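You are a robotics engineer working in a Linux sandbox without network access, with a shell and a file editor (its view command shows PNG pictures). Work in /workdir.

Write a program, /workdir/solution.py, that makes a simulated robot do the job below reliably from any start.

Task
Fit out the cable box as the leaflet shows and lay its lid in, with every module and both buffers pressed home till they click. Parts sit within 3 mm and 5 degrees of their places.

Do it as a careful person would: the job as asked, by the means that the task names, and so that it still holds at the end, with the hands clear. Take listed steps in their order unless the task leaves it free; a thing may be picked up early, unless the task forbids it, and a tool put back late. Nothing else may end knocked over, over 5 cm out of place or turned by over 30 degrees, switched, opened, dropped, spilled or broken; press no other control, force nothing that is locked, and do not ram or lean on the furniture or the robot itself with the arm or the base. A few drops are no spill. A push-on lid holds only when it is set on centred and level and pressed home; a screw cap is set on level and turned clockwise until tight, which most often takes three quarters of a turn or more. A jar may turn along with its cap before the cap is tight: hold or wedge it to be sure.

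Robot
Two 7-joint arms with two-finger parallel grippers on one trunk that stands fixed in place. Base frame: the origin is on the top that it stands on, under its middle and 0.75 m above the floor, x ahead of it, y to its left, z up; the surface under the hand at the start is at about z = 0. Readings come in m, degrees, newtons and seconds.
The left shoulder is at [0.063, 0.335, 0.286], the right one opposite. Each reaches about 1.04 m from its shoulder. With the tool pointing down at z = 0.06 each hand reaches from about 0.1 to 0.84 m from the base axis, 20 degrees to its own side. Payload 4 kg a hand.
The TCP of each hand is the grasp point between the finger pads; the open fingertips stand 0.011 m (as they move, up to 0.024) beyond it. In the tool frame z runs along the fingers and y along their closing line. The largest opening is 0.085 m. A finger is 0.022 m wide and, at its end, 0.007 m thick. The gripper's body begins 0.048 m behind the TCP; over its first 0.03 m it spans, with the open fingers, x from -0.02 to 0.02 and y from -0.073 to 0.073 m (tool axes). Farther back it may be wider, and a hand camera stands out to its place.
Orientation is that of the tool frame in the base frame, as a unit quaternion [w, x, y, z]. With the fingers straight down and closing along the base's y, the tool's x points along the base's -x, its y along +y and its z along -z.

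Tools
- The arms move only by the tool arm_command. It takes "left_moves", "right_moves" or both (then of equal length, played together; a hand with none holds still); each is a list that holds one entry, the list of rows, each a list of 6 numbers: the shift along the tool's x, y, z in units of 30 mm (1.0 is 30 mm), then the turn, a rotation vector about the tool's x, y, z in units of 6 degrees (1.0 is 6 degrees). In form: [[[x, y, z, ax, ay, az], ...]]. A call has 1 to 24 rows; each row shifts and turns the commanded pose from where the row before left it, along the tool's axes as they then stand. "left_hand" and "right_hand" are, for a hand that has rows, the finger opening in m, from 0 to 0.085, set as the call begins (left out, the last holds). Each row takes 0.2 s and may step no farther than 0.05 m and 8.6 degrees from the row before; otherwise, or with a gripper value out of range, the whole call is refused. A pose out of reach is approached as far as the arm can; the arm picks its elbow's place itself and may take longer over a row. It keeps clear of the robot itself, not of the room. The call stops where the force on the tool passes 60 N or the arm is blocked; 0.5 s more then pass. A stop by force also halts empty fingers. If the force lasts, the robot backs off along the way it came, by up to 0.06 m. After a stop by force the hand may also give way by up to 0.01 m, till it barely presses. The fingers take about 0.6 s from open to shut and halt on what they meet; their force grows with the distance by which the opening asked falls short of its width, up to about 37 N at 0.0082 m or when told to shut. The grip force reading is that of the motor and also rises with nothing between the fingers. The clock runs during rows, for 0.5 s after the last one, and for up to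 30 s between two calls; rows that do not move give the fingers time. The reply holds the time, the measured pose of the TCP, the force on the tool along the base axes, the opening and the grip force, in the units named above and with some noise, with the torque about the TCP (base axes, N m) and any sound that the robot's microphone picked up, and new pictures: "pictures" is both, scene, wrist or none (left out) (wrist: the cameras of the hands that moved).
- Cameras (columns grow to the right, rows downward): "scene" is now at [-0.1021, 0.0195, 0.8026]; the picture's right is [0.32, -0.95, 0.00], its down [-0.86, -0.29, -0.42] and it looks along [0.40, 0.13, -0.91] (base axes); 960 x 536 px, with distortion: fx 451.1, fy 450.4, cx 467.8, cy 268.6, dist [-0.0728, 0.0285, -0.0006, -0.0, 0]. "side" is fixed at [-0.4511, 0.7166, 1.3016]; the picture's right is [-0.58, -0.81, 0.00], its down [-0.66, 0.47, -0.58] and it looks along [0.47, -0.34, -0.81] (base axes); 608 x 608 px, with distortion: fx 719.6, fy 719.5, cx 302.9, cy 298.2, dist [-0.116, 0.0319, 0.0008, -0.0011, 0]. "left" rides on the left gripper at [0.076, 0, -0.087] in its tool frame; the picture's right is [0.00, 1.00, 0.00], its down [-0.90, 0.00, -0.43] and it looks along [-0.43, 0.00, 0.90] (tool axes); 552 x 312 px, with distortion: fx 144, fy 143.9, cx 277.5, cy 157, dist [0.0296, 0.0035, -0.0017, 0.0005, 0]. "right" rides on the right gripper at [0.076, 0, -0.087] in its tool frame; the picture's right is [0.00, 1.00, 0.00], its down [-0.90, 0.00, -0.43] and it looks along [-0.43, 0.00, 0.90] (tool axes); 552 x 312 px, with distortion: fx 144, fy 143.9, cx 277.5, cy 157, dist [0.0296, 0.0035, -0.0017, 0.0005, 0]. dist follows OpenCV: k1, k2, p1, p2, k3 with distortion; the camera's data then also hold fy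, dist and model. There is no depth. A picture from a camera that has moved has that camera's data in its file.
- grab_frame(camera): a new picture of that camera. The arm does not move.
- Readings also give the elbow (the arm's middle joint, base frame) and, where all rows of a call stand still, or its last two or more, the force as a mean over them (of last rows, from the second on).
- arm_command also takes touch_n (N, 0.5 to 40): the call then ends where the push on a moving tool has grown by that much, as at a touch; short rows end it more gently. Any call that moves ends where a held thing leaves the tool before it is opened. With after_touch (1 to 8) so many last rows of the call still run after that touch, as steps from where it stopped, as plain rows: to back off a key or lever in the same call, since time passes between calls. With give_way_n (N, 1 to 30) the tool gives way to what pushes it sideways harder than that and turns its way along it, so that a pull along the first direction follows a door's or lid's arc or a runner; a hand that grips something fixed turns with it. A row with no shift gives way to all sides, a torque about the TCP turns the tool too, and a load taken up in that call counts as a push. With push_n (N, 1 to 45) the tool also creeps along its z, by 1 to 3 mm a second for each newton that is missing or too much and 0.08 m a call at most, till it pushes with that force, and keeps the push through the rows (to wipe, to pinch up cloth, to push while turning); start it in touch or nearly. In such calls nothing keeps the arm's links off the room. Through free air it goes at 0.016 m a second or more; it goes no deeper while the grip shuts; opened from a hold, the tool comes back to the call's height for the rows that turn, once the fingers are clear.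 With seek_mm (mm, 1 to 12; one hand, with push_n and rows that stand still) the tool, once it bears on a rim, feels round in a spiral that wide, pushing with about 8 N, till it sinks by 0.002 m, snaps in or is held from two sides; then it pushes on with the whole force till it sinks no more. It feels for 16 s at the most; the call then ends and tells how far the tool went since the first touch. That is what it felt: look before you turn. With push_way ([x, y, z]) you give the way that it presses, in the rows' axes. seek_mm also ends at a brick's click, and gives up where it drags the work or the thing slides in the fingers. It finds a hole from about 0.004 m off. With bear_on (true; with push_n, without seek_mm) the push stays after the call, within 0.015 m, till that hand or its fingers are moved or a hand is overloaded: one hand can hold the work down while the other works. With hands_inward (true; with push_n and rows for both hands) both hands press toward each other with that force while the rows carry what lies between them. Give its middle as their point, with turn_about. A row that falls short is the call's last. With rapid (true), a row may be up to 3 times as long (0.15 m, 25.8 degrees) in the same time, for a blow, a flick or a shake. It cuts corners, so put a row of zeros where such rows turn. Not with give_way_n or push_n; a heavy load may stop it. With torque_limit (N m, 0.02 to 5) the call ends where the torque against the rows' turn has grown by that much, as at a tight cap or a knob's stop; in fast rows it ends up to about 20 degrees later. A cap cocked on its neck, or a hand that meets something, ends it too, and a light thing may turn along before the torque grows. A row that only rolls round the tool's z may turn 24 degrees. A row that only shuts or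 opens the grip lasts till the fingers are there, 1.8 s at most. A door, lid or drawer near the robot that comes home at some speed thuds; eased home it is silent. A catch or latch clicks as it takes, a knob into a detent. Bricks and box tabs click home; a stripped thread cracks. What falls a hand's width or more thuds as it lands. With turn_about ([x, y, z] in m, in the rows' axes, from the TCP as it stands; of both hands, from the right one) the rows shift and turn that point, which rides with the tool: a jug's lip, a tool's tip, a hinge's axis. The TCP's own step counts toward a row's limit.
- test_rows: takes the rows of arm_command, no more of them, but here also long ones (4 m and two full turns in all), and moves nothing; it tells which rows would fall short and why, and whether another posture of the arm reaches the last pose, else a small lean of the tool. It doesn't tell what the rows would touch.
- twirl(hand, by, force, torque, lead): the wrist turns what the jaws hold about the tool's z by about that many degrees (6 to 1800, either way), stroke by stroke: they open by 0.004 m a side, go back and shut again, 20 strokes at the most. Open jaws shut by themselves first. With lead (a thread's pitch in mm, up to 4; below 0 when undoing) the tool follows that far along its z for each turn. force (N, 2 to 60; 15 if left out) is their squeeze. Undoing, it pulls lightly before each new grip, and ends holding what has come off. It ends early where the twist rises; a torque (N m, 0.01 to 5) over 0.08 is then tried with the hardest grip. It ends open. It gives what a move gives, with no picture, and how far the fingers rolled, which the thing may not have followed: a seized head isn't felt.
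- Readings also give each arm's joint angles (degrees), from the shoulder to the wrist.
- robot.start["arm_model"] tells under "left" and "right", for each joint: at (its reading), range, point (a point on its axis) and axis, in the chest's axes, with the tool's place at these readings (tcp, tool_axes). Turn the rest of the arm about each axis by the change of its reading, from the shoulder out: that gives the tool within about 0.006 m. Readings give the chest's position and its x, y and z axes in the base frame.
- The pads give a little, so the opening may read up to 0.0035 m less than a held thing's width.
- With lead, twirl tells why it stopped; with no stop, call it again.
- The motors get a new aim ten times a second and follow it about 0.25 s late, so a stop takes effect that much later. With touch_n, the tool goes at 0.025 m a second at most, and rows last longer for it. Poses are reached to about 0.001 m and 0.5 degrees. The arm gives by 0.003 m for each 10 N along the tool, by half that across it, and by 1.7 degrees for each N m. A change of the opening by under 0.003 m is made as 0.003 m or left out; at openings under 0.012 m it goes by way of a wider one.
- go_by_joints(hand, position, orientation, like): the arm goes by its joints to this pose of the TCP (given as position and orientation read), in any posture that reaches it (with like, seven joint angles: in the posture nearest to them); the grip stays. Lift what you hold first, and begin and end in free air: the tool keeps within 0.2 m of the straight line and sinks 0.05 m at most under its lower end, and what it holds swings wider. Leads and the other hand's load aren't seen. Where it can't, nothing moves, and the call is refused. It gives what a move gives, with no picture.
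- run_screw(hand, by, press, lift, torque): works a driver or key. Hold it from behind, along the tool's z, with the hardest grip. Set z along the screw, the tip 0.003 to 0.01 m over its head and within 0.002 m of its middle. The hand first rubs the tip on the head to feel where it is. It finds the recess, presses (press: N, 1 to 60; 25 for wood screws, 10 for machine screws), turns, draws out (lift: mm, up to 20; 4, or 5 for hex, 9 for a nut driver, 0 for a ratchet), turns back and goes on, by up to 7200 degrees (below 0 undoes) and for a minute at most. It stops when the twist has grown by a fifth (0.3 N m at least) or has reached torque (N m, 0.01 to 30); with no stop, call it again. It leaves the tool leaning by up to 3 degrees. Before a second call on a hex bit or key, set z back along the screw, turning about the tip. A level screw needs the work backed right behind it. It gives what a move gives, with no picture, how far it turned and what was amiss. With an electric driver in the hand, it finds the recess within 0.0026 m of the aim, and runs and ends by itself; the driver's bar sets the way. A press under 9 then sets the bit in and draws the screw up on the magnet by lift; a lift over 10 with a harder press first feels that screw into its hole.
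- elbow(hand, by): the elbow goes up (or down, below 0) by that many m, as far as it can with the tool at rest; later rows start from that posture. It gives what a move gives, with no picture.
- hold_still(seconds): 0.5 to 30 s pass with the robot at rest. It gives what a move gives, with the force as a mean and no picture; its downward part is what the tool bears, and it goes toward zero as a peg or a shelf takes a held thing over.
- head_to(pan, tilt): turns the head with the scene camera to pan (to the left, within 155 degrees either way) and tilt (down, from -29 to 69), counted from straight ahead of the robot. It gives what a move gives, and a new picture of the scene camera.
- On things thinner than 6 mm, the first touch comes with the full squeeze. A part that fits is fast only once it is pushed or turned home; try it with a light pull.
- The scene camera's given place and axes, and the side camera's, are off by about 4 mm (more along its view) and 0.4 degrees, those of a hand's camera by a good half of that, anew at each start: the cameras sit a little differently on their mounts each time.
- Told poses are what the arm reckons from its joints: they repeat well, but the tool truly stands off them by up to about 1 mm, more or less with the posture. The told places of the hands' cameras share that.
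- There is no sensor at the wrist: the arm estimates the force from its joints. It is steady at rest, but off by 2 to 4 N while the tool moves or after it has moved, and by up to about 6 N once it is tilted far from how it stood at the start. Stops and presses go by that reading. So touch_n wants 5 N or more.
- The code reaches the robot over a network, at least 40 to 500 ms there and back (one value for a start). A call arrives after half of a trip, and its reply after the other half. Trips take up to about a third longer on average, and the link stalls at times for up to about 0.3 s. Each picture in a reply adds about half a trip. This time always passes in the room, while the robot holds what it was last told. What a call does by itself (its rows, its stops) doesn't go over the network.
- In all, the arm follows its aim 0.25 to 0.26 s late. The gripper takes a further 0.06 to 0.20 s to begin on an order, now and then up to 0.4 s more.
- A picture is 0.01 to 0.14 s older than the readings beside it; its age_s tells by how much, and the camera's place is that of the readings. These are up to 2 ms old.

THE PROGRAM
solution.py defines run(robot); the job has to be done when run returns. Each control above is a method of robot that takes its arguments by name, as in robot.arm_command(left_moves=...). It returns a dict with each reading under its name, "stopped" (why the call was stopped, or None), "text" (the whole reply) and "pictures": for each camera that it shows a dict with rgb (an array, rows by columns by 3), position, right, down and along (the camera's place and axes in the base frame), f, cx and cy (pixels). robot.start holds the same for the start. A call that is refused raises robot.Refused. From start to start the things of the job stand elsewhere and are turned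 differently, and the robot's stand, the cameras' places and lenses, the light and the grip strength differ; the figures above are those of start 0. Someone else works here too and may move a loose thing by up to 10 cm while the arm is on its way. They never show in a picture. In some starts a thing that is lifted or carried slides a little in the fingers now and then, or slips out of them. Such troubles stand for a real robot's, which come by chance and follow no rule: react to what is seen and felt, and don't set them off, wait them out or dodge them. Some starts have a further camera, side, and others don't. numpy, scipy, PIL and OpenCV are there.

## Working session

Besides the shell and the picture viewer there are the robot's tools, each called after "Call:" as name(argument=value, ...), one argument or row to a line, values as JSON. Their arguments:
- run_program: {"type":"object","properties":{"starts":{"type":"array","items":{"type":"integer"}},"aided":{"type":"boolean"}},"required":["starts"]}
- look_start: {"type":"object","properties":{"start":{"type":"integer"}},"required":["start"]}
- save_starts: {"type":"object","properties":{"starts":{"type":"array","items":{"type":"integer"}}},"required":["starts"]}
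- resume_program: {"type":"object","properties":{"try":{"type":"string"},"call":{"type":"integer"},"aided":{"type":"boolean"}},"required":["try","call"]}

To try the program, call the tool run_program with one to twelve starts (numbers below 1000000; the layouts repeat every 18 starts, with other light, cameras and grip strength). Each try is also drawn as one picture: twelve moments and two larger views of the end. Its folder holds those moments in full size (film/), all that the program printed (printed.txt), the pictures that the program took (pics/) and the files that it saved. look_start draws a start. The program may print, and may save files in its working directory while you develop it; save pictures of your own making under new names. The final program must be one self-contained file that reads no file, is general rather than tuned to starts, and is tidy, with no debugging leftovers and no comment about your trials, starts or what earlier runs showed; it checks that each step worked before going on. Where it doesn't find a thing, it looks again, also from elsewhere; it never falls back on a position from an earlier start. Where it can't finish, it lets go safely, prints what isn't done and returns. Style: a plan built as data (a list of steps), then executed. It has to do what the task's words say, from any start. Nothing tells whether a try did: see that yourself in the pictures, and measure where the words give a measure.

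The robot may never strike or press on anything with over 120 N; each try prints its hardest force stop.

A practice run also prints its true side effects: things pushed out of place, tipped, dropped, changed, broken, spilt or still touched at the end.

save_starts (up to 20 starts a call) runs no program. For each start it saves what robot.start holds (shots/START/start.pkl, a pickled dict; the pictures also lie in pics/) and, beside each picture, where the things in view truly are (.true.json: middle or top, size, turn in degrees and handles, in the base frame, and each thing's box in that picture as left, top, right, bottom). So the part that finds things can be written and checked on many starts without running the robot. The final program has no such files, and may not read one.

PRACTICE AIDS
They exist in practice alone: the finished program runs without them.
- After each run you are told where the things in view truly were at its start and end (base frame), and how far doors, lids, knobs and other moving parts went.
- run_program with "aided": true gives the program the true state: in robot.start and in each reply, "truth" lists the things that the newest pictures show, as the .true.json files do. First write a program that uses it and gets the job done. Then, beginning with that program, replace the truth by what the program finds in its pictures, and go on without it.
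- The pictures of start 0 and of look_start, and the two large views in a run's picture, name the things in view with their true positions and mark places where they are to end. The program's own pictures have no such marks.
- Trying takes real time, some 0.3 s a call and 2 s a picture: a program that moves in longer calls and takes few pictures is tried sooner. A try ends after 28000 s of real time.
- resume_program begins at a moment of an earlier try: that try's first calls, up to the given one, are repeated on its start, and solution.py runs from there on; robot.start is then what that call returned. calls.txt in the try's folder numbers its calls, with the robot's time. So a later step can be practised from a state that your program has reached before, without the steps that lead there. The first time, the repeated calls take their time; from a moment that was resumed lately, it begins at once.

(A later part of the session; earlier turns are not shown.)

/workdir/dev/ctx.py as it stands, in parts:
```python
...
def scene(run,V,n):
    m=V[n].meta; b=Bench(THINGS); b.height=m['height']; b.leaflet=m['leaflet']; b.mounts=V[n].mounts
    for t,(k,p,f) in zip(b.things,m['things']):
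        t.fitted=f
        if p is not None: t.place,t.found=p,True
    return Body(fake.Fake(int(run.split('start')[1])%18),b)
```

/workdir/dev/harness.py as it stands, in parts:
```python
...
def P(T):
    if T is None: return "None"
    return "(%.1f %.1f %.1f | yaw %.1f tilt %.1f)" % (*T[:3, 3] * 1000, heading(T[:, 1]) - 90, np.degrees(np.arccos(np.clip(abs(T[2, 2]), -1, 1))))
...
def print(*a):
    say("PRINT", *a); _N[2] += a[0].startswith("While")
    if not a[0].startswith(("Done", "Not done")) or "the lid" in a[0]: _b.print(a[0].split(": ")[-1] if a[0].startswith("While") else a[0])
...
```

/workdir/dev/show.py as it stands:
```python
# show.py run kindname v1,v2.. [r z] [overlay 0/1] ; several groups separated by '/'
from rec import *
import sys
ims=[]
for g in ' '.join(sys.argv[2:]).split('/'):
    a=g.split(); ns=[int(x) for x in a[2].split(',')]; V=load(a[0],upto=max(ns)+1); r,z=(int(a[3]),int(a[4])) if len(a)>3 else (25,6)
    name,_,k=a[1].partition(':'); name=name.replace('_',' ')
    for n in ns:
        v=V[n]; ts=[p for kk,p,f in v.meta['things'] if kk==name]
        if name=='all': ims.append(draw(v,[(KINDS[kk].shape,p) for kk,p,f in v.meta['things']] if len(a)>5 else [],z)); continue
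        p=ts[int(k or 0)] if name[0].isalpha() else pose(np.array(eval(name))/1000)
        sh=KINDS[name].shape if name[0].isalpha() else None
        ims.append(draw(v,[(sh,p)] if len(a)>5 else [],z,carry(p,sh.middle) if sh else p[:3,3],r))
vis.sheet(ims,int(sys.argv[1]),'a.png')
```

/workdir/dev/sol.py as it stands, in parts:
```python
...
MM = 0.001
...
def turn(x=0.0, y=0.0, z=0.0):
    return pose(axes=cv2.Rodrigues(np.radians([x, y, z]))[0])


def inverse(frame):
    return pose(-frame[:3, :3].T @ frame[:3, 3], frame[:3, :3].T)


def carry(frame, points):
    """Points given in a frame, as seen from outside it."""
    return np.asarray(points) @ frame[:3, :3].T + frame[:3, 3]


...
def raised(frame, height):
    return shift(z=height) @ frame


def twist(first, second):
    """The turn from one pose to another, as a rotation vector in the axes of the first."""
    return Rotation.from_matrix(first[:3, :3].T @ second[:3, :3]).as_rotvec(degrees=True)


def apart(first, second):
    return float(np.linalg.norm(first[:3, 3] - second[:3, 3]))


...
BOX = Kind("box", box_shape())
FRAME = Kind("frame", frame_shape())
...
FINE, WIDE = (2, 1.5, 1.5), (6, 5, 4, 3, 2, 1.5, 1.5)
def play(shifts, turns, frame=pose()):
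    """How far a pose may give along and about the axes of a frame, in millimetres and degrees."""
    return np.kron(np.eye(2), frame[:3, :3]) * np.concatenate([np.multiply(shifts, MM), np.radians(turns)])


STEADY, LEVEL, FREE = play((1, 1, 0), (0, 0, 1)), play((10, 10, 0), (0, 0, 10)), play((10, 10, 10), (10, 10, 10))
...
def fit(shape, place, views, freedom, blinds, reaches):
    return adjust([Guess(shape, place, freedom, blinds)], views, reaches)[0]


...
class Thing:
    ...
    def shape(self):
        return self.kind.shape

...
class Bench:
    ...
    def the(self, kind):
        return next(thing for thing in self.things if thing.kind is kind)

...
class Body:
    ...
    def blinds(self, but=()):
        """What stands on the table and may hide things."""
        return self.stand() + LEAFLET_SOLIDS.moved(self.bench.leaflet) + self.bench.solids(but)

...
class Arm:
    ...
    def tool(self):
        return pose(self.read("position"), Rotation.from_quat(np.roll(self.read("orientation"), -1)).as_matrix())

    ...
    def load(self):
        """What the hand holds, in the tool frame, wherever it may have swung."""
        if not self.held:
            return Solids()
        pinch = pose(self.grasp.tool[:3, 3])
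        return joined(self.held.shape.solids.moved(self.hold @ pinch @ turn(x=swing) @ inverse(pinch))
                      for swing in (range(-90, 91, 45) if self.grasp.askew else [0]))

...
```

```bash
cd /workdir && cat src/62_search.py src/35_fit.py | cut -c1-125; dev/lg.sh 045_start126 135 200 150 | grep -v '^c[0-9]'
```

```text
# ---------------------------------------------------------------- finding things in views

random = np.random.default_rng(0)
OVERLAP = 8 * MM
# In different lights: how bright a buffer's side is against the table, and how much brighter its top.
BUFFER_LIGHTS = ((0.85, 0.35), (0.7, 0.2), (0.7, 0.08))


def tinted(colour, tints):
    """From 0 to 1, how well tints, the logarithms of colours over the table's, go with a colour's name."""
    red, green, blue = np.moveaxis(tints, -1, 0)
    if colour == "red":
        return ramp(red - green, 0.35, 0.6)
    if colour == "blue":
        return ramp(blue - red, 0.35, 0.6)
    if colour == "wood":
        return ramp(red - blue, 0.2, 0.35) * ramp(red - green, 0.55, 0.4)
    plain = ramp(np.abs(red - blue), 0.45, 0.3)
    return plain * ramp(green, *{"black": (-0.4, -0.85), "pale": (-1.6, -1.2), "white": (-0.95, -0.6)}[colour])


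def standing_out(values, reach):
    """By how much each cell of a map exceeds its surroundings, where it is not part of a line or a border."""
    sides = [ndimage.shift(values, spoke[:2] * reach, order=0, mode="nearest") for spoke in spokes(24)]
    return values - np.minimum(sides[:12], sides[12:]).max(0)


def buffer_shades(axes, points, sight):
    """How bright a buffer and its shadow look past points round its middle, in each light and for each of its axes."""
    axes = axes[:, None].astype("f")
    offsets = points.astype("f") + axes * 9 * MM
    rise, along = axes @ sight.astype("f") + 1e-6, np.einsum("nij,nij->ni", offsets, axes)
    across, run = offsets - along[..., None] * axes, sight.astype("f") - rise[..., None] * axes
    pace = (run ** 2).sum(2) + 1e-6
    passing = -np.einsum("nij,nij->ni", across, run) / pace
    miss = np.einsum("nij,nij->ni", across, across) - passing ** 2 * pace
    offsets -= axes * 12 * MM
    ground = offsets - sight.astype("f") * (offsets[..., 2:] + 6 * MM) / np.float32(sight[2])
    shadows = 1 - 0.4 * np.minimum((7.5 * MM) ** 2 / np.einsum("nij,nij->ni", ground, ground), 1)
    nearest, shades = np.full(shadows.shape, np.inf, "f"), shadows
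    for (radius, (low, high)), light in zip(BUFFER_DRUMS, (0.95, 1)):
        chord = np.sqrt(np.maximum((radius * MM) ** 2 - miss, 0) / pace)
        middle, span = ((low + high) / 2 * MM - along) / rise, (high - low) / 2 * MM / np.abs(rise)
        enter = np.maximum(passing - chord, middle - span)
        hit = enter < np.minimum(np.minimum(passing + chord, middle + span), nearest)
        upward = np.where(enter > middle - span, (across[..., 2] + enter * run[..., 2]) / (radius * MM),
                          -np.sign(rise) * axes[..., 2])
        shades = np.where(hit, [light * (side + gain * np.clip(upward, -1, 1)) for side, gain in BUFFER_LIGHTS], shades)
        nearest = np.where(hit, enter, nearest)
    return np.log(shades)


def best(guesses):
    return max(guesses, key=lambda guess: guess.score)


def strewn(shape, place, scatter, blinds, table):
    """Random poses in which a shape that drops from about a place first meets something other than the table."""
    count, middle = int(12000 + scatter / MM * 1200), carry(place, shape.middle)
    seeds = np.tile(place, (count, 1, 1))
    axes, origins = seeds[:, :3, :3], seeds[:, :3, 3]
    if len(shape.rests) > 1:
        axes[:] = spins((0, 0, 1), random.uniform(0, 2 * np.pi, count)) @ random.choice(shape.rests, count)[:, :3, :3]
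    tumbles = random.normal(0, 0.25, (count, 3)) * random.choice((0.1, 1, 2, 4, 8)[:1 + len(shape.rests)], (count, 1))
    axes[:] = Rotation.from_rotvec(tumbles).as_matrix() @ axes
    origins[:] = random.normal(middle, scatter * random.choice((0.2, 1, 1), (count, 1))) - axes @ shape.middle
    chart, sky = Chart(pose(middle), (-0.3, 0.3), (-0.3, 0.3), 2 * MM), middle + (0, 0, 99)
    relief = sky[2] - (sky[2] - table) * np.minimum(blinds.reach(sky, chart.points(table) - sky), 1)
    points = shape.sketch[0][:80, 0].astype("f") @ axes.transpose(0, 2, 1).astype("f") + origins[:, None].astype("f")
    columns, rows = np.clip((points[..., :2] - middle[:2] + 0.3) / chart.cell + 0.5, 0, len(relief) - 1).astype(int).T
    lifts = (relief[rows, columns].T - points[..., 2]).max(1)
    lifts -= random.uniform(0, 0.6 * min(shape.radius, 0.03), count) * random.choice((0, 0, 1), count)
    origins[:, 2] += lifts
    return seeds[(lifts + points[..., 2].min(1) > table + 1.5 * MM) & (origins[:, 2] < table + 0.12)]


class Evidence:
    """Views, with all else that is known to stand in them, against which many poses of a thing are scored at once."""

    def __init__(self, body, views, thing):
        bench, blinds = body.bench, body.blinds(body.bench.company(thing))
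        self.bench, self.blinds, self.depths, self.tints, self.fields = bench, blinds, {}, {}, {}
        self.decoys = [] if thing.found or not thing.kind.small else bench.known()
        table = bench.chart(0.015, 0.03).points(bench.height)
        for view in views:
            self.depths[view] = np.minimum(view.robot_depths, view.depths(blinds) + 2 * MM)
            bare = table[view.sees(table, self.depths[view])]
            if len(bare) > 5:
                shades = view.shades()
                self.tints[view] = shades - np.percentile(sample(shades, view.pixels(bare)), 60, axis=0).astype("f")
        self.views = list(self.tints)

    def ridges(self, view):
        """A view's edges. In the search for a lost part, those that known things account for count less."""
        if view not in self.fields:
            drawn, depths = np.zeros_like(view.ridges), cv2.dilate(self.depths[view], None) + 4 * MM
            for other in self.decoys:
                edges = other.shape.edges[other.shape.showing(within(other.place, view.eye), other.shape.edges)]
                edges = edges[view.sees(carry(other.place, edges[:, 0]), depths)]
                ends = view.pixels(carry(other.place, edges[:, :1] + edges[:, 1:2] * EDGE_STEP * [[-0.5], [0.5]]))
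                for (start, end), way in zip(ends.round().astype(int), as_complex(unit(ends[:, 1] - ends[:, 0])) ** 2):
                    cv2.line(drawn, start, end, (float(way.real), float(way.imag)), 3)
            explained = ramp((unit(view.ridges) * drawn).sum(2, keepdims=True), 0.4, 0.8)
            self.fields[view] = view.ridges * (1 - 0.65 * explained).astype("f")
        return self.fields[view]

    def nearest(self, point, count):
        """The views that show a point most finely."""
        points = point + CORNERS * 8 * MM
        shares = {view: view.sees(points, self.depths[view]).mean() for view in self.views}
        return sorted((view for view in self.views if shares[view] >= 0.5),
                      key=lambda view: view.grain(point) / shares[view])[:count]

    def laid(self, chart, height, read):
        """The mean over the views of what `read` makes of their tints, laid on a chart at a height over the table."""
        points, total, weight = chart.points(self.bench.height + height), 0, 0.3
        for view in self.views:
            pixels = view.pixels(points)
            seen = view.sees(points, self.depths[view], pixels)
            if seen.any():
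                share = seen * np.minimum(2.5 * MM / view.grain(points), 1) ** 2
                total, weight = total + share * read(sample(self.tints[view], pixels), seen), weight + share
        return total / weight + np.zeros(points.shape[:2])

    def faint(self, kind, place):
        """Whether this is a buffer on the pale table, where its edges hardly show."""
        return kind is BUFFER and abs(kind.shape.solids.bottoms(place) - self.bench.height) < MM

    def likeness(self, places, view):
        """How well a view agrees with the shades of a buffer on the table, in each of many poses."""
        def detail(patches):
            return (patches - ndimage.gaussian_filter(patches, 2, axes=(1, 2))).reshape(len(patches), -1)

        middles = places[:, :3, 3] + places[:, :3, :3] @ BUFFER.shape.middle
        middles, rows = np.unique(middles.round(5), axis=0, return_inverse=True)
        axes, columns = np.unique(places[:, :3, 2].round(3), axis=0, return_inverse=True)
        sight, steps = unit(middles.mean(0) - view.eye), np.arange(-14, 15) * MM
        side = unit(np.cross(sight, view.place[:3, 1]))
        patch = steps[:, None, None] * side + steps[:, None] * np.cross(sight, side)
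        points, whole = middles[:, None, None] + patch, np.exp(-(np.hypot(steps[:, None], steps) / (13 * MM)) ** 4)
        pixels = view.pixels(points)
        windows = (whole * view.sees(points, self.depths[view] + 4 * MM, pixels)).reshape(len(middles), -1)
        seen = sample(self.tints[view], pixels, cv2.INTER_CUBIC).mean(3)
        seen = unit(windows * detail(np.maximum(seen, np.median(seen) - 0.6)))
        drawn = buffer_shades(axes, patch.reshape(-1, 3), sight).reshape(-1, *whole.shape)
        drawn = detail(ndimage.gaussian_filter(drawn, view.grain(middles[0]) / MM, axes=(1, 2))).T
        matches = (seen * windows) @ drawn / np.sqrt(windows ** 2 @ drawn ** 2 + 1e-9)
        matches = matches.reshape(len(middles), -1, len(axes)).max(1)
        return matches[rows, columns] * ramp(windows.sum(1) / whole.sum(), 0, 0.7)[rows]

    def scores(self, kind, places, views, tolerance):
        """From 0 to 1, how well the views bear out each of many poses."""
        if self.faint(kind, places[0]):
            return np.maximum(np.mean([self.likeness(places, view) for view in views], 0), 0) ** 1.5
        return self.outlined(kind, places, views, tolerance)

    def outlined(self, kind, places, views, tolerance):
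        """How well the views show a part's edges, within a tolerance, and its colour in each of many poses."""
        edges, sights, showing = kind.shape.sketch
        usable = np.flatnonzero(showing.mean(0) > 0.02)[:36 if tolerance > 3 * MM else 180]
        axes, origins = places[:, :3, :3].transpose(0, 2, 1), places[:, None, :3, 3]
        points, ways = edges[usable, 0] @ axes + origins, edges[usable, 1] @ axes * MM
        skin = (0.75 * edges[:20, 0] + 0.25 * kind.shape.middle) @ axes + origins
        total = 0
        for view in views:
            grain = view.grain(origins[0, 0])
            blur = max(tolerance / grain - 0.5, 0.1)
            field = cv2.GaussianBlur(self.ridges(view), (0, 0), blur) * np.float32(np.hypot(1, blur))
            eyes = ((view.eye - origins) @ places[:, :3, :3])[:, 0] - kind.shape.middle
            pixels = view.pixels(points)
            along = as_complex(view.pixels(points + ways) - pixels)
            lengths = np.abs(along) * showing[(eyes @ sights.T).argmax(1)][:, usable]
            shown = lengths * view.sees(points, self.depths[view] + 4 * MM, pixels)
            match = (as_complex(sample(field, pixels)) * along.conj() / (along + 1e-6)).real
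            score = (shown * np.clip(match, -0.3, 1)).sum(1) / (0.7 * shown.sum(1) + 0.3 * lengths.sum(1) + 1e-6)
            if kind.colour:
                pixels = view.pixels(skin)
                seen = view.sees(skin, self.depths[view], pixels)
                agreeing = (seen * tinted(kind.colour, sample(self.tints[view], pixels))).sum(1) / (seen.sum(1) + 0.5)
                score = score * (0.2 + 0.8 * agreeing ** 2)
            total = total + score
        return total / len(views)

    def marked(self, kind, place):
        """How well the views show the marks that tell a part's pose from its twin."""
        if kind is GROMMET:
            points, total = carry(place, kind.marks), 0
            for view in self.views:
                hidden = kind.shape.solids.hide(within(place, view.eye), kind.marks)
                hidden |= ~view.sees(points, self.depths[view])
                pale, dark = sample(self.tints[view], view.pixels(points)).mean(2).T
                total += np.clip(pale - dark - 0.1, -0.2, 0.2) @ ~hidden.any(1)
            return total
        sightings = [Sighting(shape, place, view, self.blinds) for view in self.views
                     for shape in (kind.shape, Shape(kind.shape.solids, kind.marks))]
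        measures = [sighting.measure(place, 2) for sighting in sightings if len(sighting.edges) > 3]
        return sum(np.mean(clear * np.exp(-(misses / 0.7) ** 2)) for _, _, misses, _, clear in measures)

    def hunt(self, kind, seeds, freedom, views, tolerance):
        """Narrow many rough poses down to the one that fits best."""
        shape, places = kind.shape, np.array(seeds)
        free = np.abs(freedom).sum(1) > 0
        while True:
            scores = self.scores(kind, places, views, tolerance)
            places = places[np.argsort(-scores)[:8 * free.sum()]]
            if tolerance < min(MM, shape.radius / 30):
                break
            tolerance *= 0.65 if free.sum() < 6 else 0.8
            copies = np.repeat(places, 4 * free.sum(), 0)
            changes = random.normal(size=(len(copies), 6)) * free * tolerance
            middles = copies[:, :3, :3] @ shape.middle + copies[:, :3, 3] + changes[:, :3]
            copies[:, :3, :3] = Rotation.from_rotvec(changes[:, 3:] / shape.radius).as_matrix() @ copies[:, :3, :3]
            copies[:, :3, 3] = middles - copies[:, :3, :3] @ shape.middle
            places = np.concatenate([places, copies])
        faint = self.faint(kind, places[0])
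        guess = (Guess(shape, places[0], freedom, self.blinds, scores.max()) if faint
                 else fit(shape, places[0], views, freedom, self.blinds, FINE))
        cores = carry(guess.place, shape.solids.balls[shape.solids.balls[:, 3] > 0, :3])
        overlap = -self.blinds.gaps(carry(guess.place, shape.edges[:, 0])).min()
        if overlap < min(OVERLAP, shape.radius / 3) and np.mean(self.blinds.gaps(cores) < 0) < 0.45:
            outline = self.outlined(kind, guess.place[None], views, MM)[0]
            guess.score = guess.support + 0.8 * outline - 0.1 if faint else np.sqrt(max(outline, 0) * guess.support)
        return guess

    def resting(self, kind, spot):
        """The best pose, if any view shows the spot, of a small part that lies about there on whichever face."""
        views = self.nearest(spot, 3)
        if not views:
            return []
        step, reach = kind.shape.radius / 4.5, 6 if kind is BUFFER else 2
        offsets = np.arange(-reach, reach + 1) * step
        seeds = np.array([pose((spot[0] + x, spot[1] + y, self.bench.height)) @ turn(z=yaw)
                          for x, y, yaw in itertools.product(offsets, offsets, range(0, 360, 15))])
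        guesses = [self.hunt(kind, seeds @ rest, LEVEL, views, 0.6 * step) for rest in kind.shape.rests]
        return [best(guesses)]

    def fallen(self, kind, place):
        """The best poses, each at another spot, of a part that has dropped from a place onto other things."""
        views = self.nearest(np.append(carry(place, kind.shape.middle)[:2], self.bench.height + 0.06), 4)
        guesses = [best([rough] + self.tumbled(kind, rough.place, 6 * MM, self.nearest(rough.middle, 3), 3))
                   for rough in self.tumbled(kind, place, 40 * MM, views, 8)]
        return [guess for guess in guesses if guess is best(
            other for other in guesses if np.linalg.norm(other.middle - guess.middle) < 10 * MM)]

    def tumbled(self, kind, place, scatter, views, count):
        """The best poses, at so many spots, of a part that lies anyhow on other things round about a place."""
        shape, seeds = kind.shape, strewn(kind.shape, place, scatter, self.blinds, self.bench.height)
        if not views or not len(seeds):
            return []
        tolerance, guesses = np.clip(shape.radius / 8, 3.1 * MM, 9 * MM), []
        batches = np.array_split(seeds, 1 + len(seeds) // 5000)
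        scores = np.concatenate([self.scores(kind, batch, views, tolerance) for batch in batches])
        middles = seeds[:, :3, :3] @ shape.middle + seeds[:, :3, 3]
        while len(guesses) < count and scores.max() > 0:
            near = np.linalg.norm(middles - middles[scores.argmax()], axis=1) < 3.5 * tolerance
            guesses.append(self.hunt(kind, seeds[near][:30000], FREE, views, tolerance))
            scores[near] = 0
        return guesses

    def spots(self, kind):
        """Places on the table where a small part of this kind may lie, the likeliest first."""
        def cue(tints, _):
            grey = tints.mean(2)
            if kind.colour == "pale":
                return ramp(np.maximum(ndimage.white_tophat(grey, 7), ndimage.black_tophat(grey, 7)), 0.03, 0.2)
            if kind.colour == "white":
                return ramp(ndimage.morphological_gradient(grey, 5), 0.08, 0.35)
            return tinted(kind.colour, tints)

        chart, size = self.bench.chart(3 * MM, 0.01), kind.shape.radius / (3 * MM)
        height = carry(kind.shape.rests[0], kind.shape.middle)[2] * 1.3
        points = chart.points(self.bench.height + height)
        cues = self.laid(chart, height, cue) * (self.blinds.gaps(points - (0, 0, height / 2)) > height / 2 + 2 * MM)
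        blobs = standing_out(cv2.GaussianBlur(cues, (0, 0), size / 4), 1.2 * size + 3)
        peaks = (blobs == ndimage.maximum_filter(blobs, int(2 * size) + 3)) & (blobs > 0.08)
        return points[peaks][np.argsort(-blobs[peaks])]

    def large(self, kind, freedom, height=0.0):
        """Level poses of the box, the frame or the lid at a height over the table, either way round, the best first."""
        chart, edges = self.bench.chart(4 * MM), kind.shape.edges
        edges = edges[(np.abs(edges[:, 1, 2]) < 0.5) & kind.shape.showing(np.array([0, 0, 9]), edges)]
        levels = np.round(edges[:, 0, 2] / 0.02)
        layers, vacant = [], self.blinds.gaps(chart.points(self.bench.height + 10 * MM)) > 7.5 * MM
        for level in np.unique(levels):
            points, ways, _ = edges[levels == level].transpose(1, 0, 2)
            field = self.laid(chart, height + points[:, 2].mean(), lambda tints, seen: as_complex(ridges(tints, seen)))
            layers.append((ndimage.gaussian_filter(field * vacant, 0.7), points, as_complex(ways) ** 2))
        found = [raised(place, self.bench.height + height) for place in chart.sweep(layers, 2, 3)]
        reverse = next(place for place in found if place[:3, 0] @ found[0][:3, 0] < -0.98)
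        guesses = []
        for place in (found[0], found[0] @ turn(z=180), reverse):
            points = carry(place, edges[:, 0])
            views = sorted(self.views, key=lambda view: -view.sees(points).mean() / view.grain(place[:3, 3]))
            guesses.append(self.hunt(kind, [place] * 40, freedom, views[:5], 6 * MM))
        return sorted(guesses, key=lambda guess: -guess.support)
# ---------------------------------------------------------------- fitting shapes to the edges in pictures

CAMERA_PLAY = np.array([3 * MM] * 3 + [np.radians(0.4)] * 3)
# How many pixels off an edge is looked for, round by round.
FINE, WIDE = (2, 1.5, 1.5), (6, 5, 4, 3, 2, 1.5, 1.5)


def play(shifts, turns, frame=pose()):
    """How far a pose may give along and about the axes of a frame, in millimetres and degrees."""
    return np.kron(np.eye(2), frame[:3, :3]) * np.concatenate([np.multiply(shifts, MM), np.radians(turns)])


STEADY, LEVEL, FREE = play((1, 1, 0), (0, 0, 1)), play((10, 10, 0), (0, 0, 10)), play((10, 10, 10), (10, 10, 10))


def nudged(place, pivot, change):
    return pose(pivot + change[:3]) @ turn(*np.degrees(change[3:])) @ pose(-pivot) @ place


class Sighting:
    """The edges of a part that one view should show."""

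    def __init__(self, shape, place, view, blinds):
        points = carry(place, shape.edges[:, 0])
        shown = view.frames(points)
        shown[shown] = shape.showing(within(place, view.eye), shape.edges[shown])
        shown[shown] = ~(blinds.hide(view.eye, points[shown], 2 * MM) | view.robot.hide(view.eye, points[shown]))
        self.view, self.edges = view, shape.edges[shown]

    def measure(self, place, reach):
        """For each edge sample: its point, the pixels by which a metre's shift moves it across, the pixels by
        which the picture's edge lies off it, its weight, and how clear that edge is."""
        points = carry(place, self.edges[:, 0])
        pixels = self.view.pixels(points)
        slopes = (self.view.pixels(points[:, None] + np.eye(3) * MM) - pixels[:, None]) / MM
        stretch = np.einsum("ni,nij->nj", self.edges[:, 1] @ place[:3, :3].T, slopes) * EDGE_STEP
        along = unit(stretch)
        across = along[:, ::-1] * (-1, 1)
        misses, clear = self.nearest_edges(pixels, along, across, reach)
        weights = np.minimum(np.linalg.norm(stretch, axis=1) / 3, 1)
        pairs = KDTree(pixels).query_pairs(4, output_type="ndarray").T
        spacing = np.abs(((pixels[pairs[0]] - pixels[pairs[1]]) * across[pairs[0]]).sum(1))
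        parallel = np.abs((along[pairs[0]] * along[pairs[1]]).sum(1)) > 0.95
        weights[pairs[:, parallel & (spacing > 0.6) & (spacing < 3)]] *= 0.25
        return points, np.einsum("nij,nj->ni", slopes, across), misses, weights, clear

    def nearest_edges(self, pixels, along, across, reach):
        steps = np.arange(-reach - 1.25, reach + 1.3, 0.5)
        strips = (pixels[:, None, None] + across[:, None, None] * steps[:, None, None]
                  + along[:, None, None] * np.array([-1.2, 0, 1.2])[:, None])
        profiles = sample(self.view.rgb, strips).mean(2)
        rises = np.linalg.norm(profiles[:, 3:] - profiles[:, :-3], axis=2)
        before, rise, after, offsets = rises[:, :-2], rises[:, 1:-1], rises[:, 2:], steps[1:-4] + 0.75
        peaks = rise * ((rise > before) & (rise >= after))
        best = np.arange(len(pixels)), (peaks * np.exp(-(offsets / reach) ** 2)).argmax(1)
        bend = np.minimum(before - 2 * rise + after, -1e-6)
        return offsets[best[1]] + ((before - after) / bend)[best] / 4, np.clip(peaks[best] / self.view.noise - 1, 0, 1)


@dataclass(eq=False)
class Guess:
    """A pose of a shape, with the share of its edges that the pictures bear out and how much of them they show."""
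    shape: Shape
    place: np.ndarray
    play: np.ndarray
    blinds: Solids
    support: float = 0.0
    shown: float = 0.0
    score: float = 0.0

    @property
    def middle(self):
        return carry(self.place, self.shape.middle)


def adjust(guesses, views, reaches, mounts=None, lift=0.0):
    """Move the guesses onto the edges in the views; with mounts the cameras give too, with lift the table does."""
    cameras = sorted({view.camera for view in views}) if mounts is not None else []
    sightings = [(index, guess, Sighting(guess.shape, guess.place, view, guess.blinds))
                 for index, guess in enumerate(guesses) for view in views]
    sightings = [entry for entry in sightings if len(entry[2].edges) > 3]
    total = np.zeros((len(guesses) + len(cameras) + 1, 6))
    for reach in reaches if sightings else ():
        levers, offsets, trusts, tallies = [], [], [], np.zeros((len(guesses), 2))
        for index, guess, sighting in sightings:
            points, pulls, misses, weights, clear = sighting.measure(guess.place, reach)
            lever, view = np.zeros((len(points), *total.shape)), sighting.view
            arms = points - carry(guess.place, guess.shape.middle)
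            lever[:, index] = np.hstack([pulls, np.cross(arms, pulls)]) @ guess.play
            lever[:, -1, 0] = pulls[:, 2] * lift
            if cameras:
                pulls = pulls @ view.place[:3, :3]
                lever[:, len(guesses) + cameras.index(view.camera)] = -CAMERA_PLAY * np.hstack(
                    [pulls, np.cross(within(view.place, points), pulls)])
            levers.append(lever.reshape(len(points), -1))
            offsets.append(misses)
            trusts.append(weights * clear)
            tallies[index] += (weights * clear * np.exp(-(misses / 1.1) ** 4)).sum(), weights.sum()
        step = robust_step(np.vstack(levers), np.concatenate(offsets), np.concatenate(trusts), total.ravel(), reach / 3)
        step = step.reshape(total.shape)
        total += step
        for guess, change, (borne, shown) in zip(guesses, step, tallies):
            moved = nudged(guess.place, carry(guess.place, guess.shape.middle), guess.play @ change)
            guess.place, guess.support, guess.shown = raised(moved, step[-1, 0] * lift), borne / (shown + 1), shown
        for camera, change in zip(cameras, step[len(guesses):]):
            mounts[camera] = mounts[camera] @ nudged(pose(), np.zeros(3), change * CAMERA_PLAY)
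    return guesses


def aimed(view, guesses):
    """The turn of a camera by which the edges of the guesses fall best on those in its picture."""
    edges = [(guess.place, Sighting(guess.shape, guess.place, view, guess.blinds).edges) for guess in guesses]
    pixels, ahead = (view.pixels(np.vstack([carry(place, edge[:, 0] + edge[:, 1] * far) for place, edge in edges]))
                     for far in (0, MM))
    if len(pixels) < 100:
        return pose()
    offsets, along = np.array(list(itertools.product(range(-20, 21), repeat=2))), as_complex(ahead - pixels)
    matches = as_complex(sample(view.ridges, pixels + offsets[:, None])) * along.conj() / (along + 1e-6)
    right, down = np.degrees(offsets[matches.real.sum(1).argmax()] / view.focal)
    return turn(x=down, y=-right)


def robust_step(levers, offsets, trusts, so_far, scale):
    """The least-squares step that explains the offsets, heeding far-off ones little and keeping the total small."""
    step = np.zeros(len(so_far))
    for width in scale * np.array([3, 2, 1, 1]):
        weighted = levers.T * (trusts / (1 + ((offsets - levers @ step) / width) ** 2))
        step = np.linalg.solve(weighted @ levers + np.eye(len(step)), weighted @ offsets - so_far)
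    return step


def fit(shape, place, views, freedom, blinds, reaches):
    return adjust([Guess(shape, place, freedom, blinds)], views, reaches)[0]

note box (203.7 119.8 -0.3 -91.1 0.0) sup 0.48 shown 3065 score 0.38 REJECTED
note box (203.5 118.9 -0.3 -91.2 0.0) sup 0.48 shown 986 score 0.39 REJECTED
```

```bash
cd /workdir && cat dev/harness.py dev/resume.py dev/build.py dev/x_hang.py dev/x_drop.py; grep -n "frame" src/25_shapes.py | head -20
```

```text
import pickle as _pickle, time as _time, os as _os
_LOG = open("log.txt", "w"); _T0 = _time.process_time(); _N = [0, 0, 0]; _W0 = _time.time()
class _Cap(BaseException): pass
import builtins as _b
def say(*a): _b.print(*a, file=_LOG, flush=True)
def P(T):
    if T is None: return "None"
    return "(%.1f %.1f %.1f | yaw %.1f tilt %.1f)" % (*T[:3, 3] * 1000, heading(T[:, 1]) - 90, np.degrees(np.arccos(np.clip(abs(T[2, 2]), -1, 1))))
_call = Body.call
def _logged(self, control, **kw):
    if _time.time() - _W0 > 2700 or _N[2] > 7: _b.print("DEV CAP"); raise _Cap()
    hand = kw.get("hand") or ("left" if "left_moves" in kw else "right")
    short = {k: (len(v[0]) if k.endswith("moves") else np.round(v, 3 if k != "like" else 0).tolist() if not isinstance(v, str) else v) for k, v in kw.items() if k not in ("position", "orientation")}
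    try: r = _call(self, control, **kw)
    except Trouble as e:
        say("   c", control, short, "REFUSED", e); raise
    _N[0] += 1
    if r.get("truth"): self.truth = r["truth"]
    extra = [l for l in r["text"].split("\n") if l.startswith("heard")]
    if "left_position" in r:
        a = self.arms[HANDS.index(hand)]
        say("   c%d t%.0f cpu%.0f" % (_N[0], r["t"], _time.process_time() - _T0), control[:3], short, P(a.tool), "q", a.read("joint angles").round().astype(int).tolist(), "F", r[hand + "_ft_force"], "w%.1f" % (r[hand + "_grip_width"] * 1000), extra or "", (r["stopped"] or "")[:150], [l for l in r["text"].split("\n") if "sank" in l or "felt" in l or "spiral" in l] if "seek_mm" in kw else "")
    else: say("   c%d" % _N[0], control, short, r["text"][:200] if control == "test_rows" else "")
    return r
Body.call = _logged
_views = Body.views
def _kept(self, reply):
    vs = _views(self, reply)
    for v in vs:
        v.number = _N[1]; _N[1] += 1
        meta = dict(tools={a.name: a.tool for a in self.arms}, openings={a.name: a.opening for a in self.arms}, call=_N[0], height=self.bench.height, leaflet=self.bench.leaflet,
                    things=[(t.kind.name, t.place if t.found else None, t.fitted) for t in self.bench.things], truth=reply.get("truth"), holds={a.name: (a.held.kind.name, a.hold) for a in self.arms if a.held})
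        with open("views.pkl", "ab") as f: _pickle.dump(({**{k: x for k, x in v.__dict__.items()}, "mounts": dict(v.mounts), "robot": v.robot.parts}, meta), f)
        say("   view", v.number, v.camera)
    return vs
Body.views = _kept
_note = Scout.note
def _noted(self, thing, guess, good=True):
    say(" note", thing.kind.name, P(guess.place), "sup %.2f shown %.0f score %.2f" % (guess.support, guess.shown, guess.score), "ok" if good else "REJECTED")
    return _note(self, thing, guess, good)
Scout.note = _noted
_cal = Scout.calibrate
def _calibrated(self, lift=0.0):
    _cal(self, lift); say(" cal h %.1f" % (self.bench.height * 1000), {c: np.r_[m[:3, 3] * 1000, twist(pose(), m)].round(2).tolist() for c, m in self.bench.mounts.items() if c in HANDS})
Scout.calibrate = _calibrated
cv2.setNumThreads(1)
_next = next_move
def next_move(body, thing, seat, entry):
    t = _time.process_time(); take, give, place = _next(body, thing, seat, entry)
    if take is None:
        say(" move", thing.kind.name, "NONE", "%.1fs" % (_time.process_time() - t)); return take, give, place
    say(" move", thing.kind.name, take.arm.name, "SEAT" if place is seat else "via " + P(place), "take %.1f %s op%.0f" % (take.cost, P(take.stroke[-1]), take.opening * 1e3), "give %.1f %s op%.0f" % (give.cost, P(give.stroke[-1]), give.opening * 1e3), "%.1fs" % (_time.process_time() - t))
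    return take, give, place
_bshift = box_shift
def box_shift(body, steps, origin):
    t = _time.process_time(); take, place = _bshift(body, steps, origin)
    say(" boxshift", P(place), "%.1fs" % (_time.process_time() - t)); return take, place
_wout = way_out
def way_out(body, thing):
    t = _time.process_time(); take, place = _wout(body, thing)
    say(" wayout", P(thing.place), P(place), "%.1fs" % (_time.process_time() - t)); return take, place
_misfit = misfit
def misfit(part, seat):
    m = _misfit(part, seat)
    if m[0] < .03: say(" misfit", part.kind.name, "aside %.1f high %.1f askew %.1f" % (m[0] * 1e3, m[1] * 1e3, m[2]))
    return m
_study = Scout.study_hold
def _studied(self, arm, views, sw):
    _study(self, arm, views, sw); n = inverse(arm.grasp.tool); m = arm.held.shape.middle
    say(" hold", ((carry(arm.hold, m) - carry(n, m)) * 1e3).round(1), (n[:3, :3] @ twist(n, arm.hold)).round(1))
Scout.study_hold = _studied
_enter = Fitter.enter
def _entered(self, arm, way, step, sw):
    r = _enter(self, arm, way, step, sw); say(" entered", r, (within(self.seat(step), arm.held.place[:3, 3]) * 1e3).round(1)); return r
Fitter.enter = _entered
_ptop = Fitter.press_top
def _topped(self, thing, place, hard=False):
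    r = _ptop(self, thing, place, hard); say(" top", thing.kind.name, "%.1f" % (r * 1e3)); return r
Fitter.press_top = _topped
_prepare = Fitter.prepare
def _prepared(self):
    _prepare(self); b = self.bench
    _pickle.dump(([(x.kind.name, x.place if x.found else None) for x in b.things], dict(b.mounts), b.height, b.leaflet), open('stock.pkl', 'wb'))
Fitter.prepare = _prepared
_FULL = list(PLAN)
_carry = Fitter.carry_out
def _carried(self, step):
    b = self.bench; say("STEP", step.words, "call", _N[0])
    _pickle.dump(([(x.place, x.found, x.fitted) for x in b.things], dict(b.mounts), b.height, b.leaflet, _N[0]), open('state%d.pkl' % _FULL.index(step), 'wb'))
    _carry(self, step)
Fitter.carry_out = _carried
import builtins as _b
def print(*a):
    say("PRINT", *a); _N[2] += a[0].startswith("While")
    if not a[0].startswith(("Done", "Not done")) or "the lid" in a[0]: _b.print(a[0].split(": ")[-1] if a[0].startswith("While") else a[0])
_run = run
def run(robot):
    try: _run(robot)
    except _Cap: pass
def _resumed(self):
    b = self.bench; run_, k = open('/workdir/dev/resume.txt').read().split()
    things, mounts, b.height, b.leaflet, _N[0] = _pickle.load(open(f'/workdir/runs/{run_}/state{k}.pkl', 'rb'))
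    b.mounts.update(mounts)
    for t, (p, f, g) in zip(b.things, things): t.place, t.found, t.fitted = p, f, g
del PLAN[:int(open('/workdir/dev/resume.txt').read().split()[1])]
Fitter.prepare = _resumed
Fitter.make_room = lambda self, steps: None
import glob,sys,os
os.chdir('/workdir')
s='\n\n'.join(open(f).read() for f in sorted(glob.glob('src/*.py')))
open('dev/sol.py','w').write(s)
a=sys.argv[1:]
if a==['final']: open('solution.py','w').write(s)
elif a: open('solution.py','w').write(s+''.join('\n\n'+open(f'dev/{n}.py').read() for n in a))
_res0 = Fitter.prepare
def _res_hang(self):
    _res0(self); arm = self.body.arms[0]; fr = self.bench.the(FRAME)
    tool = pose((.4088, .360, .0274), arm.tool[:3, :3])
    g = min(fr.shape.grasps, key=lambda g: apart(fr.place @ g.tool, tool) + np.linalg.norm(twist(fr.place @ g.tool, tool)) * MM)
    arm.grasp, arm.held, arm.hold = g, fr, inverse(g.tool)
    with trying("test"): arm.mind_hold(False)
Fitter.prepare = _res_hang
del PLAN[1:]
_plan_drop = {}
_carry2 = Fitter.carry_out
def _carry_drop(self, step):
    rng = np.random.default_rng(abs(int(self.body.robot.start["pictures"]["scene"]["position"][0] * 1e4)) * 11 + _FULL.index(step))
    _plan_drop.clear()
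    if rng.random() < 0.42: _plan_drop.update(share=min(1.0, rng.uniform(0, 1.15)))
    _carry2(self, step)
Fitter.carry_out = _carry_drop
def _follow_drop(self, goal):
    care = {"peril": self.body.bench.peril, "strays": 2} if self.held else {}
    route = self.clearance(other=self.other.solids()).route(self.read("joint angles"), goal, **care)
    left = _plan_drop.pop("share") * np.abs(np.diff(route, axis=0)).max(1).sum() if self.held and self.held.kind is not BOX and _plan_drop else np.inf
    for start, end in zip(route, route[1:]):
        size = np.abs(end - start).max()
        if left <= size + 1e-6:
            self.hop(start, start + (end - start) * left / size)
            part, self.held = self.held, None
            self.spread(self.opening + 0.004); self.spread(0); part.found = False; _N[2] -= 1
            say(" DROP", part.kind.name, P(part.place))
            raise Trouble("dropped on purpose")
        left -= size
        self.hop(start, end)
Arm.follow = _follow_drop
_note2 = Scout.note
def _noted2(self, thing, guess, good=True):
    if not thing.found or not good or guess.play is FREE:
        m = carry(guess.place, thing.shape.middle)
        say(" est", (m * 1e3).round().tolist(), "truth", [(np.round(np.array(t["centre"]) * 1e3).tolist(), t["yaw"], t["tilt"]) for t in getattr(self.body, "truth", []) if thing.kind.name in t["name"] and "holder" not in t["name"] and "leaflet" not in t["name"] and (thing.kind is not LID or "buffer" not in t["name"])])
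    return _note2(self, thing, guess, good)
Scout.note = _noted2
def print(*a):
    say("PRINT", *a); _N[2] += a[0].startswith("While")
    if (not a[0].startswith(("Done", "Not done")) or "the lid" in a[0]) and "purpose" not in a[0]: _b.print(a[0].split(": ")[-1] if a[0].startswith("While") else a[0])
54:    """The tool's pose in a part's frame. A light grasp squeezes little and reaches as far down as the table allows.
76:    """The gripper and its camera in the tool frame."""
90:    frame = pose(np.array(point) * MM) @ closing
91:    return [Grasp(frame @ turn(y=lean) @ DOWN @ turn(z=flip) @ shift(beside * MM, 0, past * MM - fingertip(width * MM)),
98:    frame = pose(np.add(point, (0, 0, 8)) * MM) @ closing
99:    tips = [frame @ turn(y=lean) @ shift(-np.sign(lean) * 10 * MM, 0, fingertip(width * MM))
123:        """Which of the edge samples show from an eye that is given in the part's frame."""
149:def frame_shape():
233:FRAME = Kind("frame", frame_shape())
```

```bash
cd /workdir/dev && cat ctx.py rec.py | head -60; sed -n 149,165p ../src/25_shapes.py; python show.py cols 045_start126 all 10,11,15,16 25 1 2>&1 | tail -3
```

```text
from rec import *
import fake
cv2.setNumThreads(1)
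def scene(run,V,n):
    m=V[n].meta; b=Bench(THINGS); b.height=m['height']; b.leaflet=m['leaflet']; b.mounts=V[n].mounts
    for t,(k,p,f) in zip(b.things,m['things']):
        t.fitted=f
        if p is not None: t.place,t.found=p,True
    return Body(fake.Fake(int(run.split('start')[1])%18),b)
from sol import *
import pickle,glob,vis
def P(T):
    if T is None: return "None"
    return "(%.1f %.1f %.1f | yaw %.1f tilt %.1f)" % (*T[:3, 3] * 1000, wrapped(heading(T[:, 1]) - 90), np.degrees(np.arccos(np.clip(T[2, 2], -1, 1))))
def load(run,shared=None,upto=10**9):
    d=sorted(glob.glob(f'/workdir/runs/*{run}'))[-1]; out=[]
    with open(d+'/views.pkl','rb') as f:
        while len(out)<upto:
            try: a,meta=pickle.load(f)
            except EOFError: break
            v=View.__new__(View); v.__dict__.update(a); v.meta=meta
            if 'robot' in a: v.robot=Solids(a['robot'])
            else: v.robot=MAST+joined(hand_solids(meta['openings'][h]).moved(meta['tools'][h]) for h in HANDS)
            v.mounts=shared if shared is not None else defaultdict(pose,v.mounts); out.append(v)
    return out
def draw(v,items=(),z=2,at=None,r=60,label=None,mask=False,g=0.7):
    im=vis.enh(v.rgb,g)
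    if mask:
        m=cv2.resize((v.robot_depths<8).astype(np.uint8),None,fx=4,fy=4,interpolation=cv2.INTER_NEAREST)[2:,2:]; m=np.pad(m,((0,8),(0,8)))[:im.shape[0],:im.shape[1]]>0; im[m]=im[m]*0.6+np.array([0,90,0])
    o=np.zeros(2) if at is None else v.pixels(np.array([at]))[0]-r
    size=(im.shape[1]*z,im.shape[0]*z) if at is None else (2*r*z,2*r*z)
    im=cv2.warpAffine(im,np.array([[z,0,-z*o[0]],[0,z,-z*o[1]]],float),tuple(map(int,size)),flags=cv2.INTER_CUBIC)
    for it in items:
        shape,place=it[:2]
        if place is None: continue
        e=shape.edges[shape.showing(within(place,v.eye),shape.edges)]
        if len(e):
            for u in (v.pixels(carry(place,e[:,0]))-o)*z: 
                if 0<=u[0]<size[0]-1 and 0<=u[1]<size[1]-1: im[int(round(u[1])),int(round(u[0]))]=it[2] if len(it)>2 else (255,0,255)
    cv2.putText(im,f'{v.number} {v.camera}' if label is None else str(label),(3,14),0,0.45,(255,255,0),1)
    return im
KINDS={k.name:k for k in (BOX,FRAME,LID,SWITCH,CHARGER,HOLDER,SOCKET,GROMMET,DATA,BUFFER)}
def frame_shape():
    rails = (block(152, (-70.3, -52.6), (15, 18)) + block(152, (51.8, 70.3), (15, 18))
             + block(160, (61.4, 70.3), (18, 22)) + block(165, (64, 67), (0, 15)).paired("y"))
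    end = (block((152, 167.6), 70.3, (15, 18)) + block((160, 167.6), (-41.6, 70.3), (18, 22))
           + block((152, 167.6), (-70.3, -41.6), (18, 22)) + block((162, 165), (22, 64), (0, 15)).paired("y")
           + block((120.3, 149), (-55, -25.3), (0, 5.7)))
    solids = rails + end.paired("x")
    holds = [(16.7, 0), (14, 0), (8, 0)]
    grasps = [grasp for y, cost in ((61.2, 0), (-61.4, 4))
              for grasp in pinches((0, y, 18), ALONG_Y, 17.5, holds, range(-45, 46, 15), cost=cost)]
    return Shape(solids, rims(solids) + ring(3, 5.7, -130, -35) + ring(3, 5.7, 130, -35), grasps, [UPRIGHT], 1,
                 pokes((0, 71, 22)))


def lid_shape():
    solids = block(159, 50.5, (0, 3)) + block(35, 3, (3, 18))
    grasps = pinches((0, 0, 12), ALONG_Y, 6.5, [(7, 0), (3.5, 0), (1, 0), (-1, 0)], range(-45, 46, 15))
    vis.sheet(ims,int(sys.argv[1]),'a.png')
                  ~~~^^^^^^^^^^^^^
ValueError: invalid literal for int() with base 10: 'cols'
```

```bash
cd /workdir/dev && python build.py && cat > t_droop.py <<'E'
import sys
from ctx import *
def test(run,ns):
    V=load(run,upto=max(max(n) for n in ns)+1)
    for n in ns:
        body=scene(run,V,n[0]); m=V[n[0]].meta; b=body.bench; fr=b.the(FRAME)
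        name=list(m['holds'])[0]; tool=m['tools'][name]; views=[V[i] for i in n]
        g=min(fr.shape.grasps,key=lambda g:apart(inverse(g.tool),m['holds'][name][1])*.01+np.linalg.norm(twist(inverse(g.tool),m['holds'][name][1]))*MM+g.tool[2,3])
        hold=inverse(g.tool); blinds=body.blinds([fr]); s=np.sign(carry(hold,fr.shape.middle)[1])
        print(n,name,P(tool))
        sliding = play((0.2, 0.2, 4), (0, 0, 0)) + play((0, 0, 0), (2,2, 0.5), tool)
        for droop in (0,4,8,12):
            for drop in (0,4,8,12):
                q=fit(fr.shape,raised(tool@turn(x=s*droop)@hold,-drop*MM),views,sliding,blinds,WIDE[3:])
                h=inverse(tool)@q.place
                print('  ',droop,drop,'sup %.2f'%q.support,'pinch',(carry(h,g.tool[:3,3])*1e3).round(1),(hold[:3,:3]@twist(hold,h)).round(1))
        box=b.the(BOX)
        for fz,r in ((STEADY,FINE),(LEVEL,WIDE)):
            q=fit(box.shape,box.place,views,fz,body.blinds([box]),r); print('  box',P(q.place),q.support,q.shown)
test('045_start126',[[10],[11],[15],[16]])
E
OMP_NUM_THREADS=1 python t_droop.py | cut -c1-120; python show.py 2 045_start126 all 10,11,15,16 25 1 2>&1 | tail -3
```

```text
[10] left (256.8 121.8 149.0 | yaw -90.3 tilt 179.8)
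   0 0 sup 0.26 pinch [0.5 0.8 8.4] [ 3.9 -1.8 -0.1]
   0 4 sup 0.28 pinch [0.  0.4 8.4] [ 2.2 -0.4  0.1]
   0 8 sup 0.27 pinch [0.1 0.1 9.6] [ 0.3 -0.6  0.1]
   0 12 sup 0.28 pinch [ 0.3 -0.1 10.7] [-0.6 -0.9 -0. ]
   4 0 sup 0.25 pinch [0.8 0.4 4.1] [-2.1 -1.8 -0.2]
   4 4 sup 0.25 pinch [0.6 0.1 5.2] [-3.2 -1.6 -0.2]
   4 8 sup 0.28 pinch [ 0.2 -0.4  6.6] [-4.9 -0.4 -0. ]
   4 12 sup 0.46 pinch [ 0.  -0.8  8.6] [-6.6 -0.   0. ]
   8 0 sup 0.40 pinch [ 0.5 -0.5  2.1] [-8.7 -0.3 -0.3]
   8 4 sup 0.40 pinch [ 0.5 -0.4  3. ] [-8.4 -0.4 -0.3]
   8 8 sup 0.41 pinch [ 0.3 -1.   5.7] [-10.1  -0.2  -0.1]
   8 12 sup 0.45 pinch [ 0.4 -1.2  8.2] [-10.5  -0.4  -0.3]
   12 0 sup 0.39 pinch [ 0.5 -0.7 -2.4] [-13.2  -0.3  -0.4]
   12 4 sup 0.52 pinch [-0.1 -1.3 -1.9] [-15.1   0.3  -0. ]
   12 8 sup 0.49 pinch [ 0.6 -1.   2.4] [-13.7  -0.5  -0.5]
   12 12 sup 0.47 pinch [ 1.4 -1.6  4.3] [-14.9  -1.8  -0.5]
  box (194.3 120.1 -0.3 | yaw -90.7 tilt 0.0) 0.46134015081197743 93.34472851142382
  box (191.2 120.1 -0.3 | yaw -90.8 tilt 0.0) 0.8624934264284142 93.44908377233148
[11] left (250.8 119.5 87.8 | yaw -90.9 tilt 179.4)
   0 0 sup 0.51 pinch [ 0.6  0.7 13.6] [ 6.6 -0.9 -0.5]
   0 4 sup 0.44 pinch [ 0.3  0.5 13.2] [ 4.6  0.3 -0.4]
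   0 8 sup 0.50 pinch [ 0.4 -0.3 11.6] [-0.5 -0.7 -0.2]
   0 12 sup 0.53 pinch [-0.  -0.5 13.8] [-1.3  0.6 -0.1]
   4 0 sup 0.40 pinch [ 0.6 -0.   3.8] [-3.7 -1.  -0.3]
   4 4 sup 0.55 pinch [ 0.4 -0.5  4.7] [-5.2 -0.4 -0.1]
   4 8 sup 0.59 pinch [-0.  -0.6  7.1] [-5.7  0.1 -0.1]
   4 12 sup 0.89 pinch [ 0.9 -0.8  7.1] [-5.8 -0.8 -0.4]
   8 0 sup 0.88 pinch [ 0.5 -0.2  1. ] [-8.  -0.9 -0.4]
   8 4 sup 0.92 pinch [ 0.4 -0.2  1.1] [-7.9 -0.9 -0.4]
   8 8 sup 0.46 pinch [ 1.3 -0.5  1.2] [-9.1 -2.6 -0.5]
   8 12 sup 0.52 pinch [-0.  -1.8  6.6] [-12.2   0.3   0.1]
   12 0 sup 0.39 pinch [-0.9 -1.1 -0.9] [-14.1   1.6   0.2]
   12 4 sup 0.39 pinch [ 0.3 -1.2 -1. ] [-14.4  -0.5  -0.1]
   12 8 sup 0.40 pinch [-0.8 -1.8  2.2] [-15.4   1.3   0.2]
   12 12 sup 0.40 pinch [ 0.3 -2.   3.7] [-15.7  -0.5  -0.2]
  box (191.3 119.9 -0.3 | yaw -91.2 tilt 0.0) 0.6540409176143763 173.81423330850757
  box (191.0 119.0 -0.3 | yaw -92.4 tilt 0.0) 0.6063642740153713 174.85095047085485
[15] right (252.3 118.5 148.7 | yaw -91.2 tilt 179.8)
   0 0 sup 0.27 pinch [0.9 0.1 6.7] [ 1.8 -3.6 -0.1]
   0 4 sup 0.27 pinch [ 0.6 -0.1  8.1] [ 1.1 -2.7 -0. ]
   0 8 sup 0.30 pinch [ 0.6 -0.5  7.5] [-0.8 -2.7  0. ]
   0 12 sup 0.29 pinch [ 0.3 -0.6  9. ] [-1.7 -1.4  0. ]
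   4 0 sup 0.23 pinch [ 1.5 -0.4  2.8] [-4.2 -4.  -0.4]
   4 4 sup 0.25 pinch [ 1.3 -0.7  3.5] [-5.1 -3.6 -0.2]
   4 8 sup 0.28 pinch [ 0.5 -1.1  5.8] [-6.3 -1.6 -0. ]
   4 12 sup 0.45 pinch [ 0.  -1.3  7.3] [-7.7 -0.5  0.1]
   8 0 sup 0.27 pinch [ 0.2 -1.3 -2.7] [-10.7  -1.    0.2]
   8 4 sup 0.40 pinch [ 0.6 -1.2  2.3] [-9.4 -0.8 -0.3]
   8 8 sup 0.42 pinch [ 0.4 -1.1  3.7] [-8.9 -0.7 -0.2]
   8 12 sup 0.40 pinch [ 0.4 -1.6  5. ] [-11.1  -0.7  -0.2]
   12 0 sup 0.33 pinch [ 0.1 -1.6 -4.7] [-14.8  -0.5   0.1]
   12 4 sup 0.51 pinch [ 0.5 -2.2 -4. ] [-16.4  -0.6  -0.2]
   12 8 sup 0.51 pinch [ 0.5 -2.1 -3.8] [-16.3  -0.6  -0.2]
   12 12 sup 0.45 pinch [ 0.6 -2.1  1.6] [-15.7  -0.9  -0.3]
  box (191.8 120.4 -0.3 | yaw -91.1 tilt 0.0) 0.21924023348020383 150.20354599218592
  box (196.0 120.4 -0.3 | yaw -91.3 tilt 0.0) 0.4669840970394524 150.01480477561051
[16] right (259.8 118.5 90.1 | yaw -91.5 tilt 179.3)
   0 0 sup 0.47 pinch [0.7 0.2 5.4] [ 2.2 -0.5 -0.6]
   0 4 sup 0.47 pinch [ 0.9  0.1 12.1] [ 3.6 -0.7 -0.7]
   0 8 sup 0.56 pinch [ 0.8 -0.1 12.7] [ 2.3 -0.6 -0.7]
   0 12 sup 0.46 pinch [ 0.6 -0.5 13.8] [-0.2 -0.3 -0.6]
   4 0 sup 0.42 pinch [ 0.8 -0.2  0.1] [-3.7 -0.5 -0.6]
   4 4 sup 0.48 pinch [ 0.8 -0.4  3.5] [-4.3 -0.5 -0.6]
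   4 8 sup 0.63 pinch [ 1.1 -0.1 15.7] [-1.  -0.8 -0.9]
   4 12 sup 0.73 pinch [ 0.6 -1.1  6.7] [-7.  -0.4 -0.5]
   8 0 sup 0.47 pinch [ 0.7 -0.8 -2.4] [-9.3 -0.3 -0.5]
   8 4 sup 0.75 pinch [ 0.8 -0.7  2. ] [-8.7 -0.6 -0.7]
   8 8 sup 0.50 pinch [ 0.7 -1.1  1.2] [-10.6  -0.3  -0.5]
   8 12 sup 0.38 pinch [ 1.4 -1.   2.9] [-10.   -1.8  -0.8]
   12 0 sup 0.54 pinch [ 0.8 -0.9 -6.4] [-13.5  -0.6  -0.7]
   12 4 sup 0.35 pinch [ 1.4 -1.2 -4.4] [-14.2  -1.6  -0.8]
   12 8 sup 0.36 pinch [ 1.1 -1.3 -2.8] [-14.5  -1.   -0.7]
   12 12 sup 0.31 pinch [ 0.9 -1.4 -0.7] [-14.5  -0.6  -0.7]
  box (196.1 120.4 -0.3 | yaw -91.0 tilt 0.0) 0.27400552216043317 174.89837330153466
  box (196.2 120.4 -0.3 | yaw -91.0 tilt 0.0) 0.2747727204399281 174.90795395098422
```

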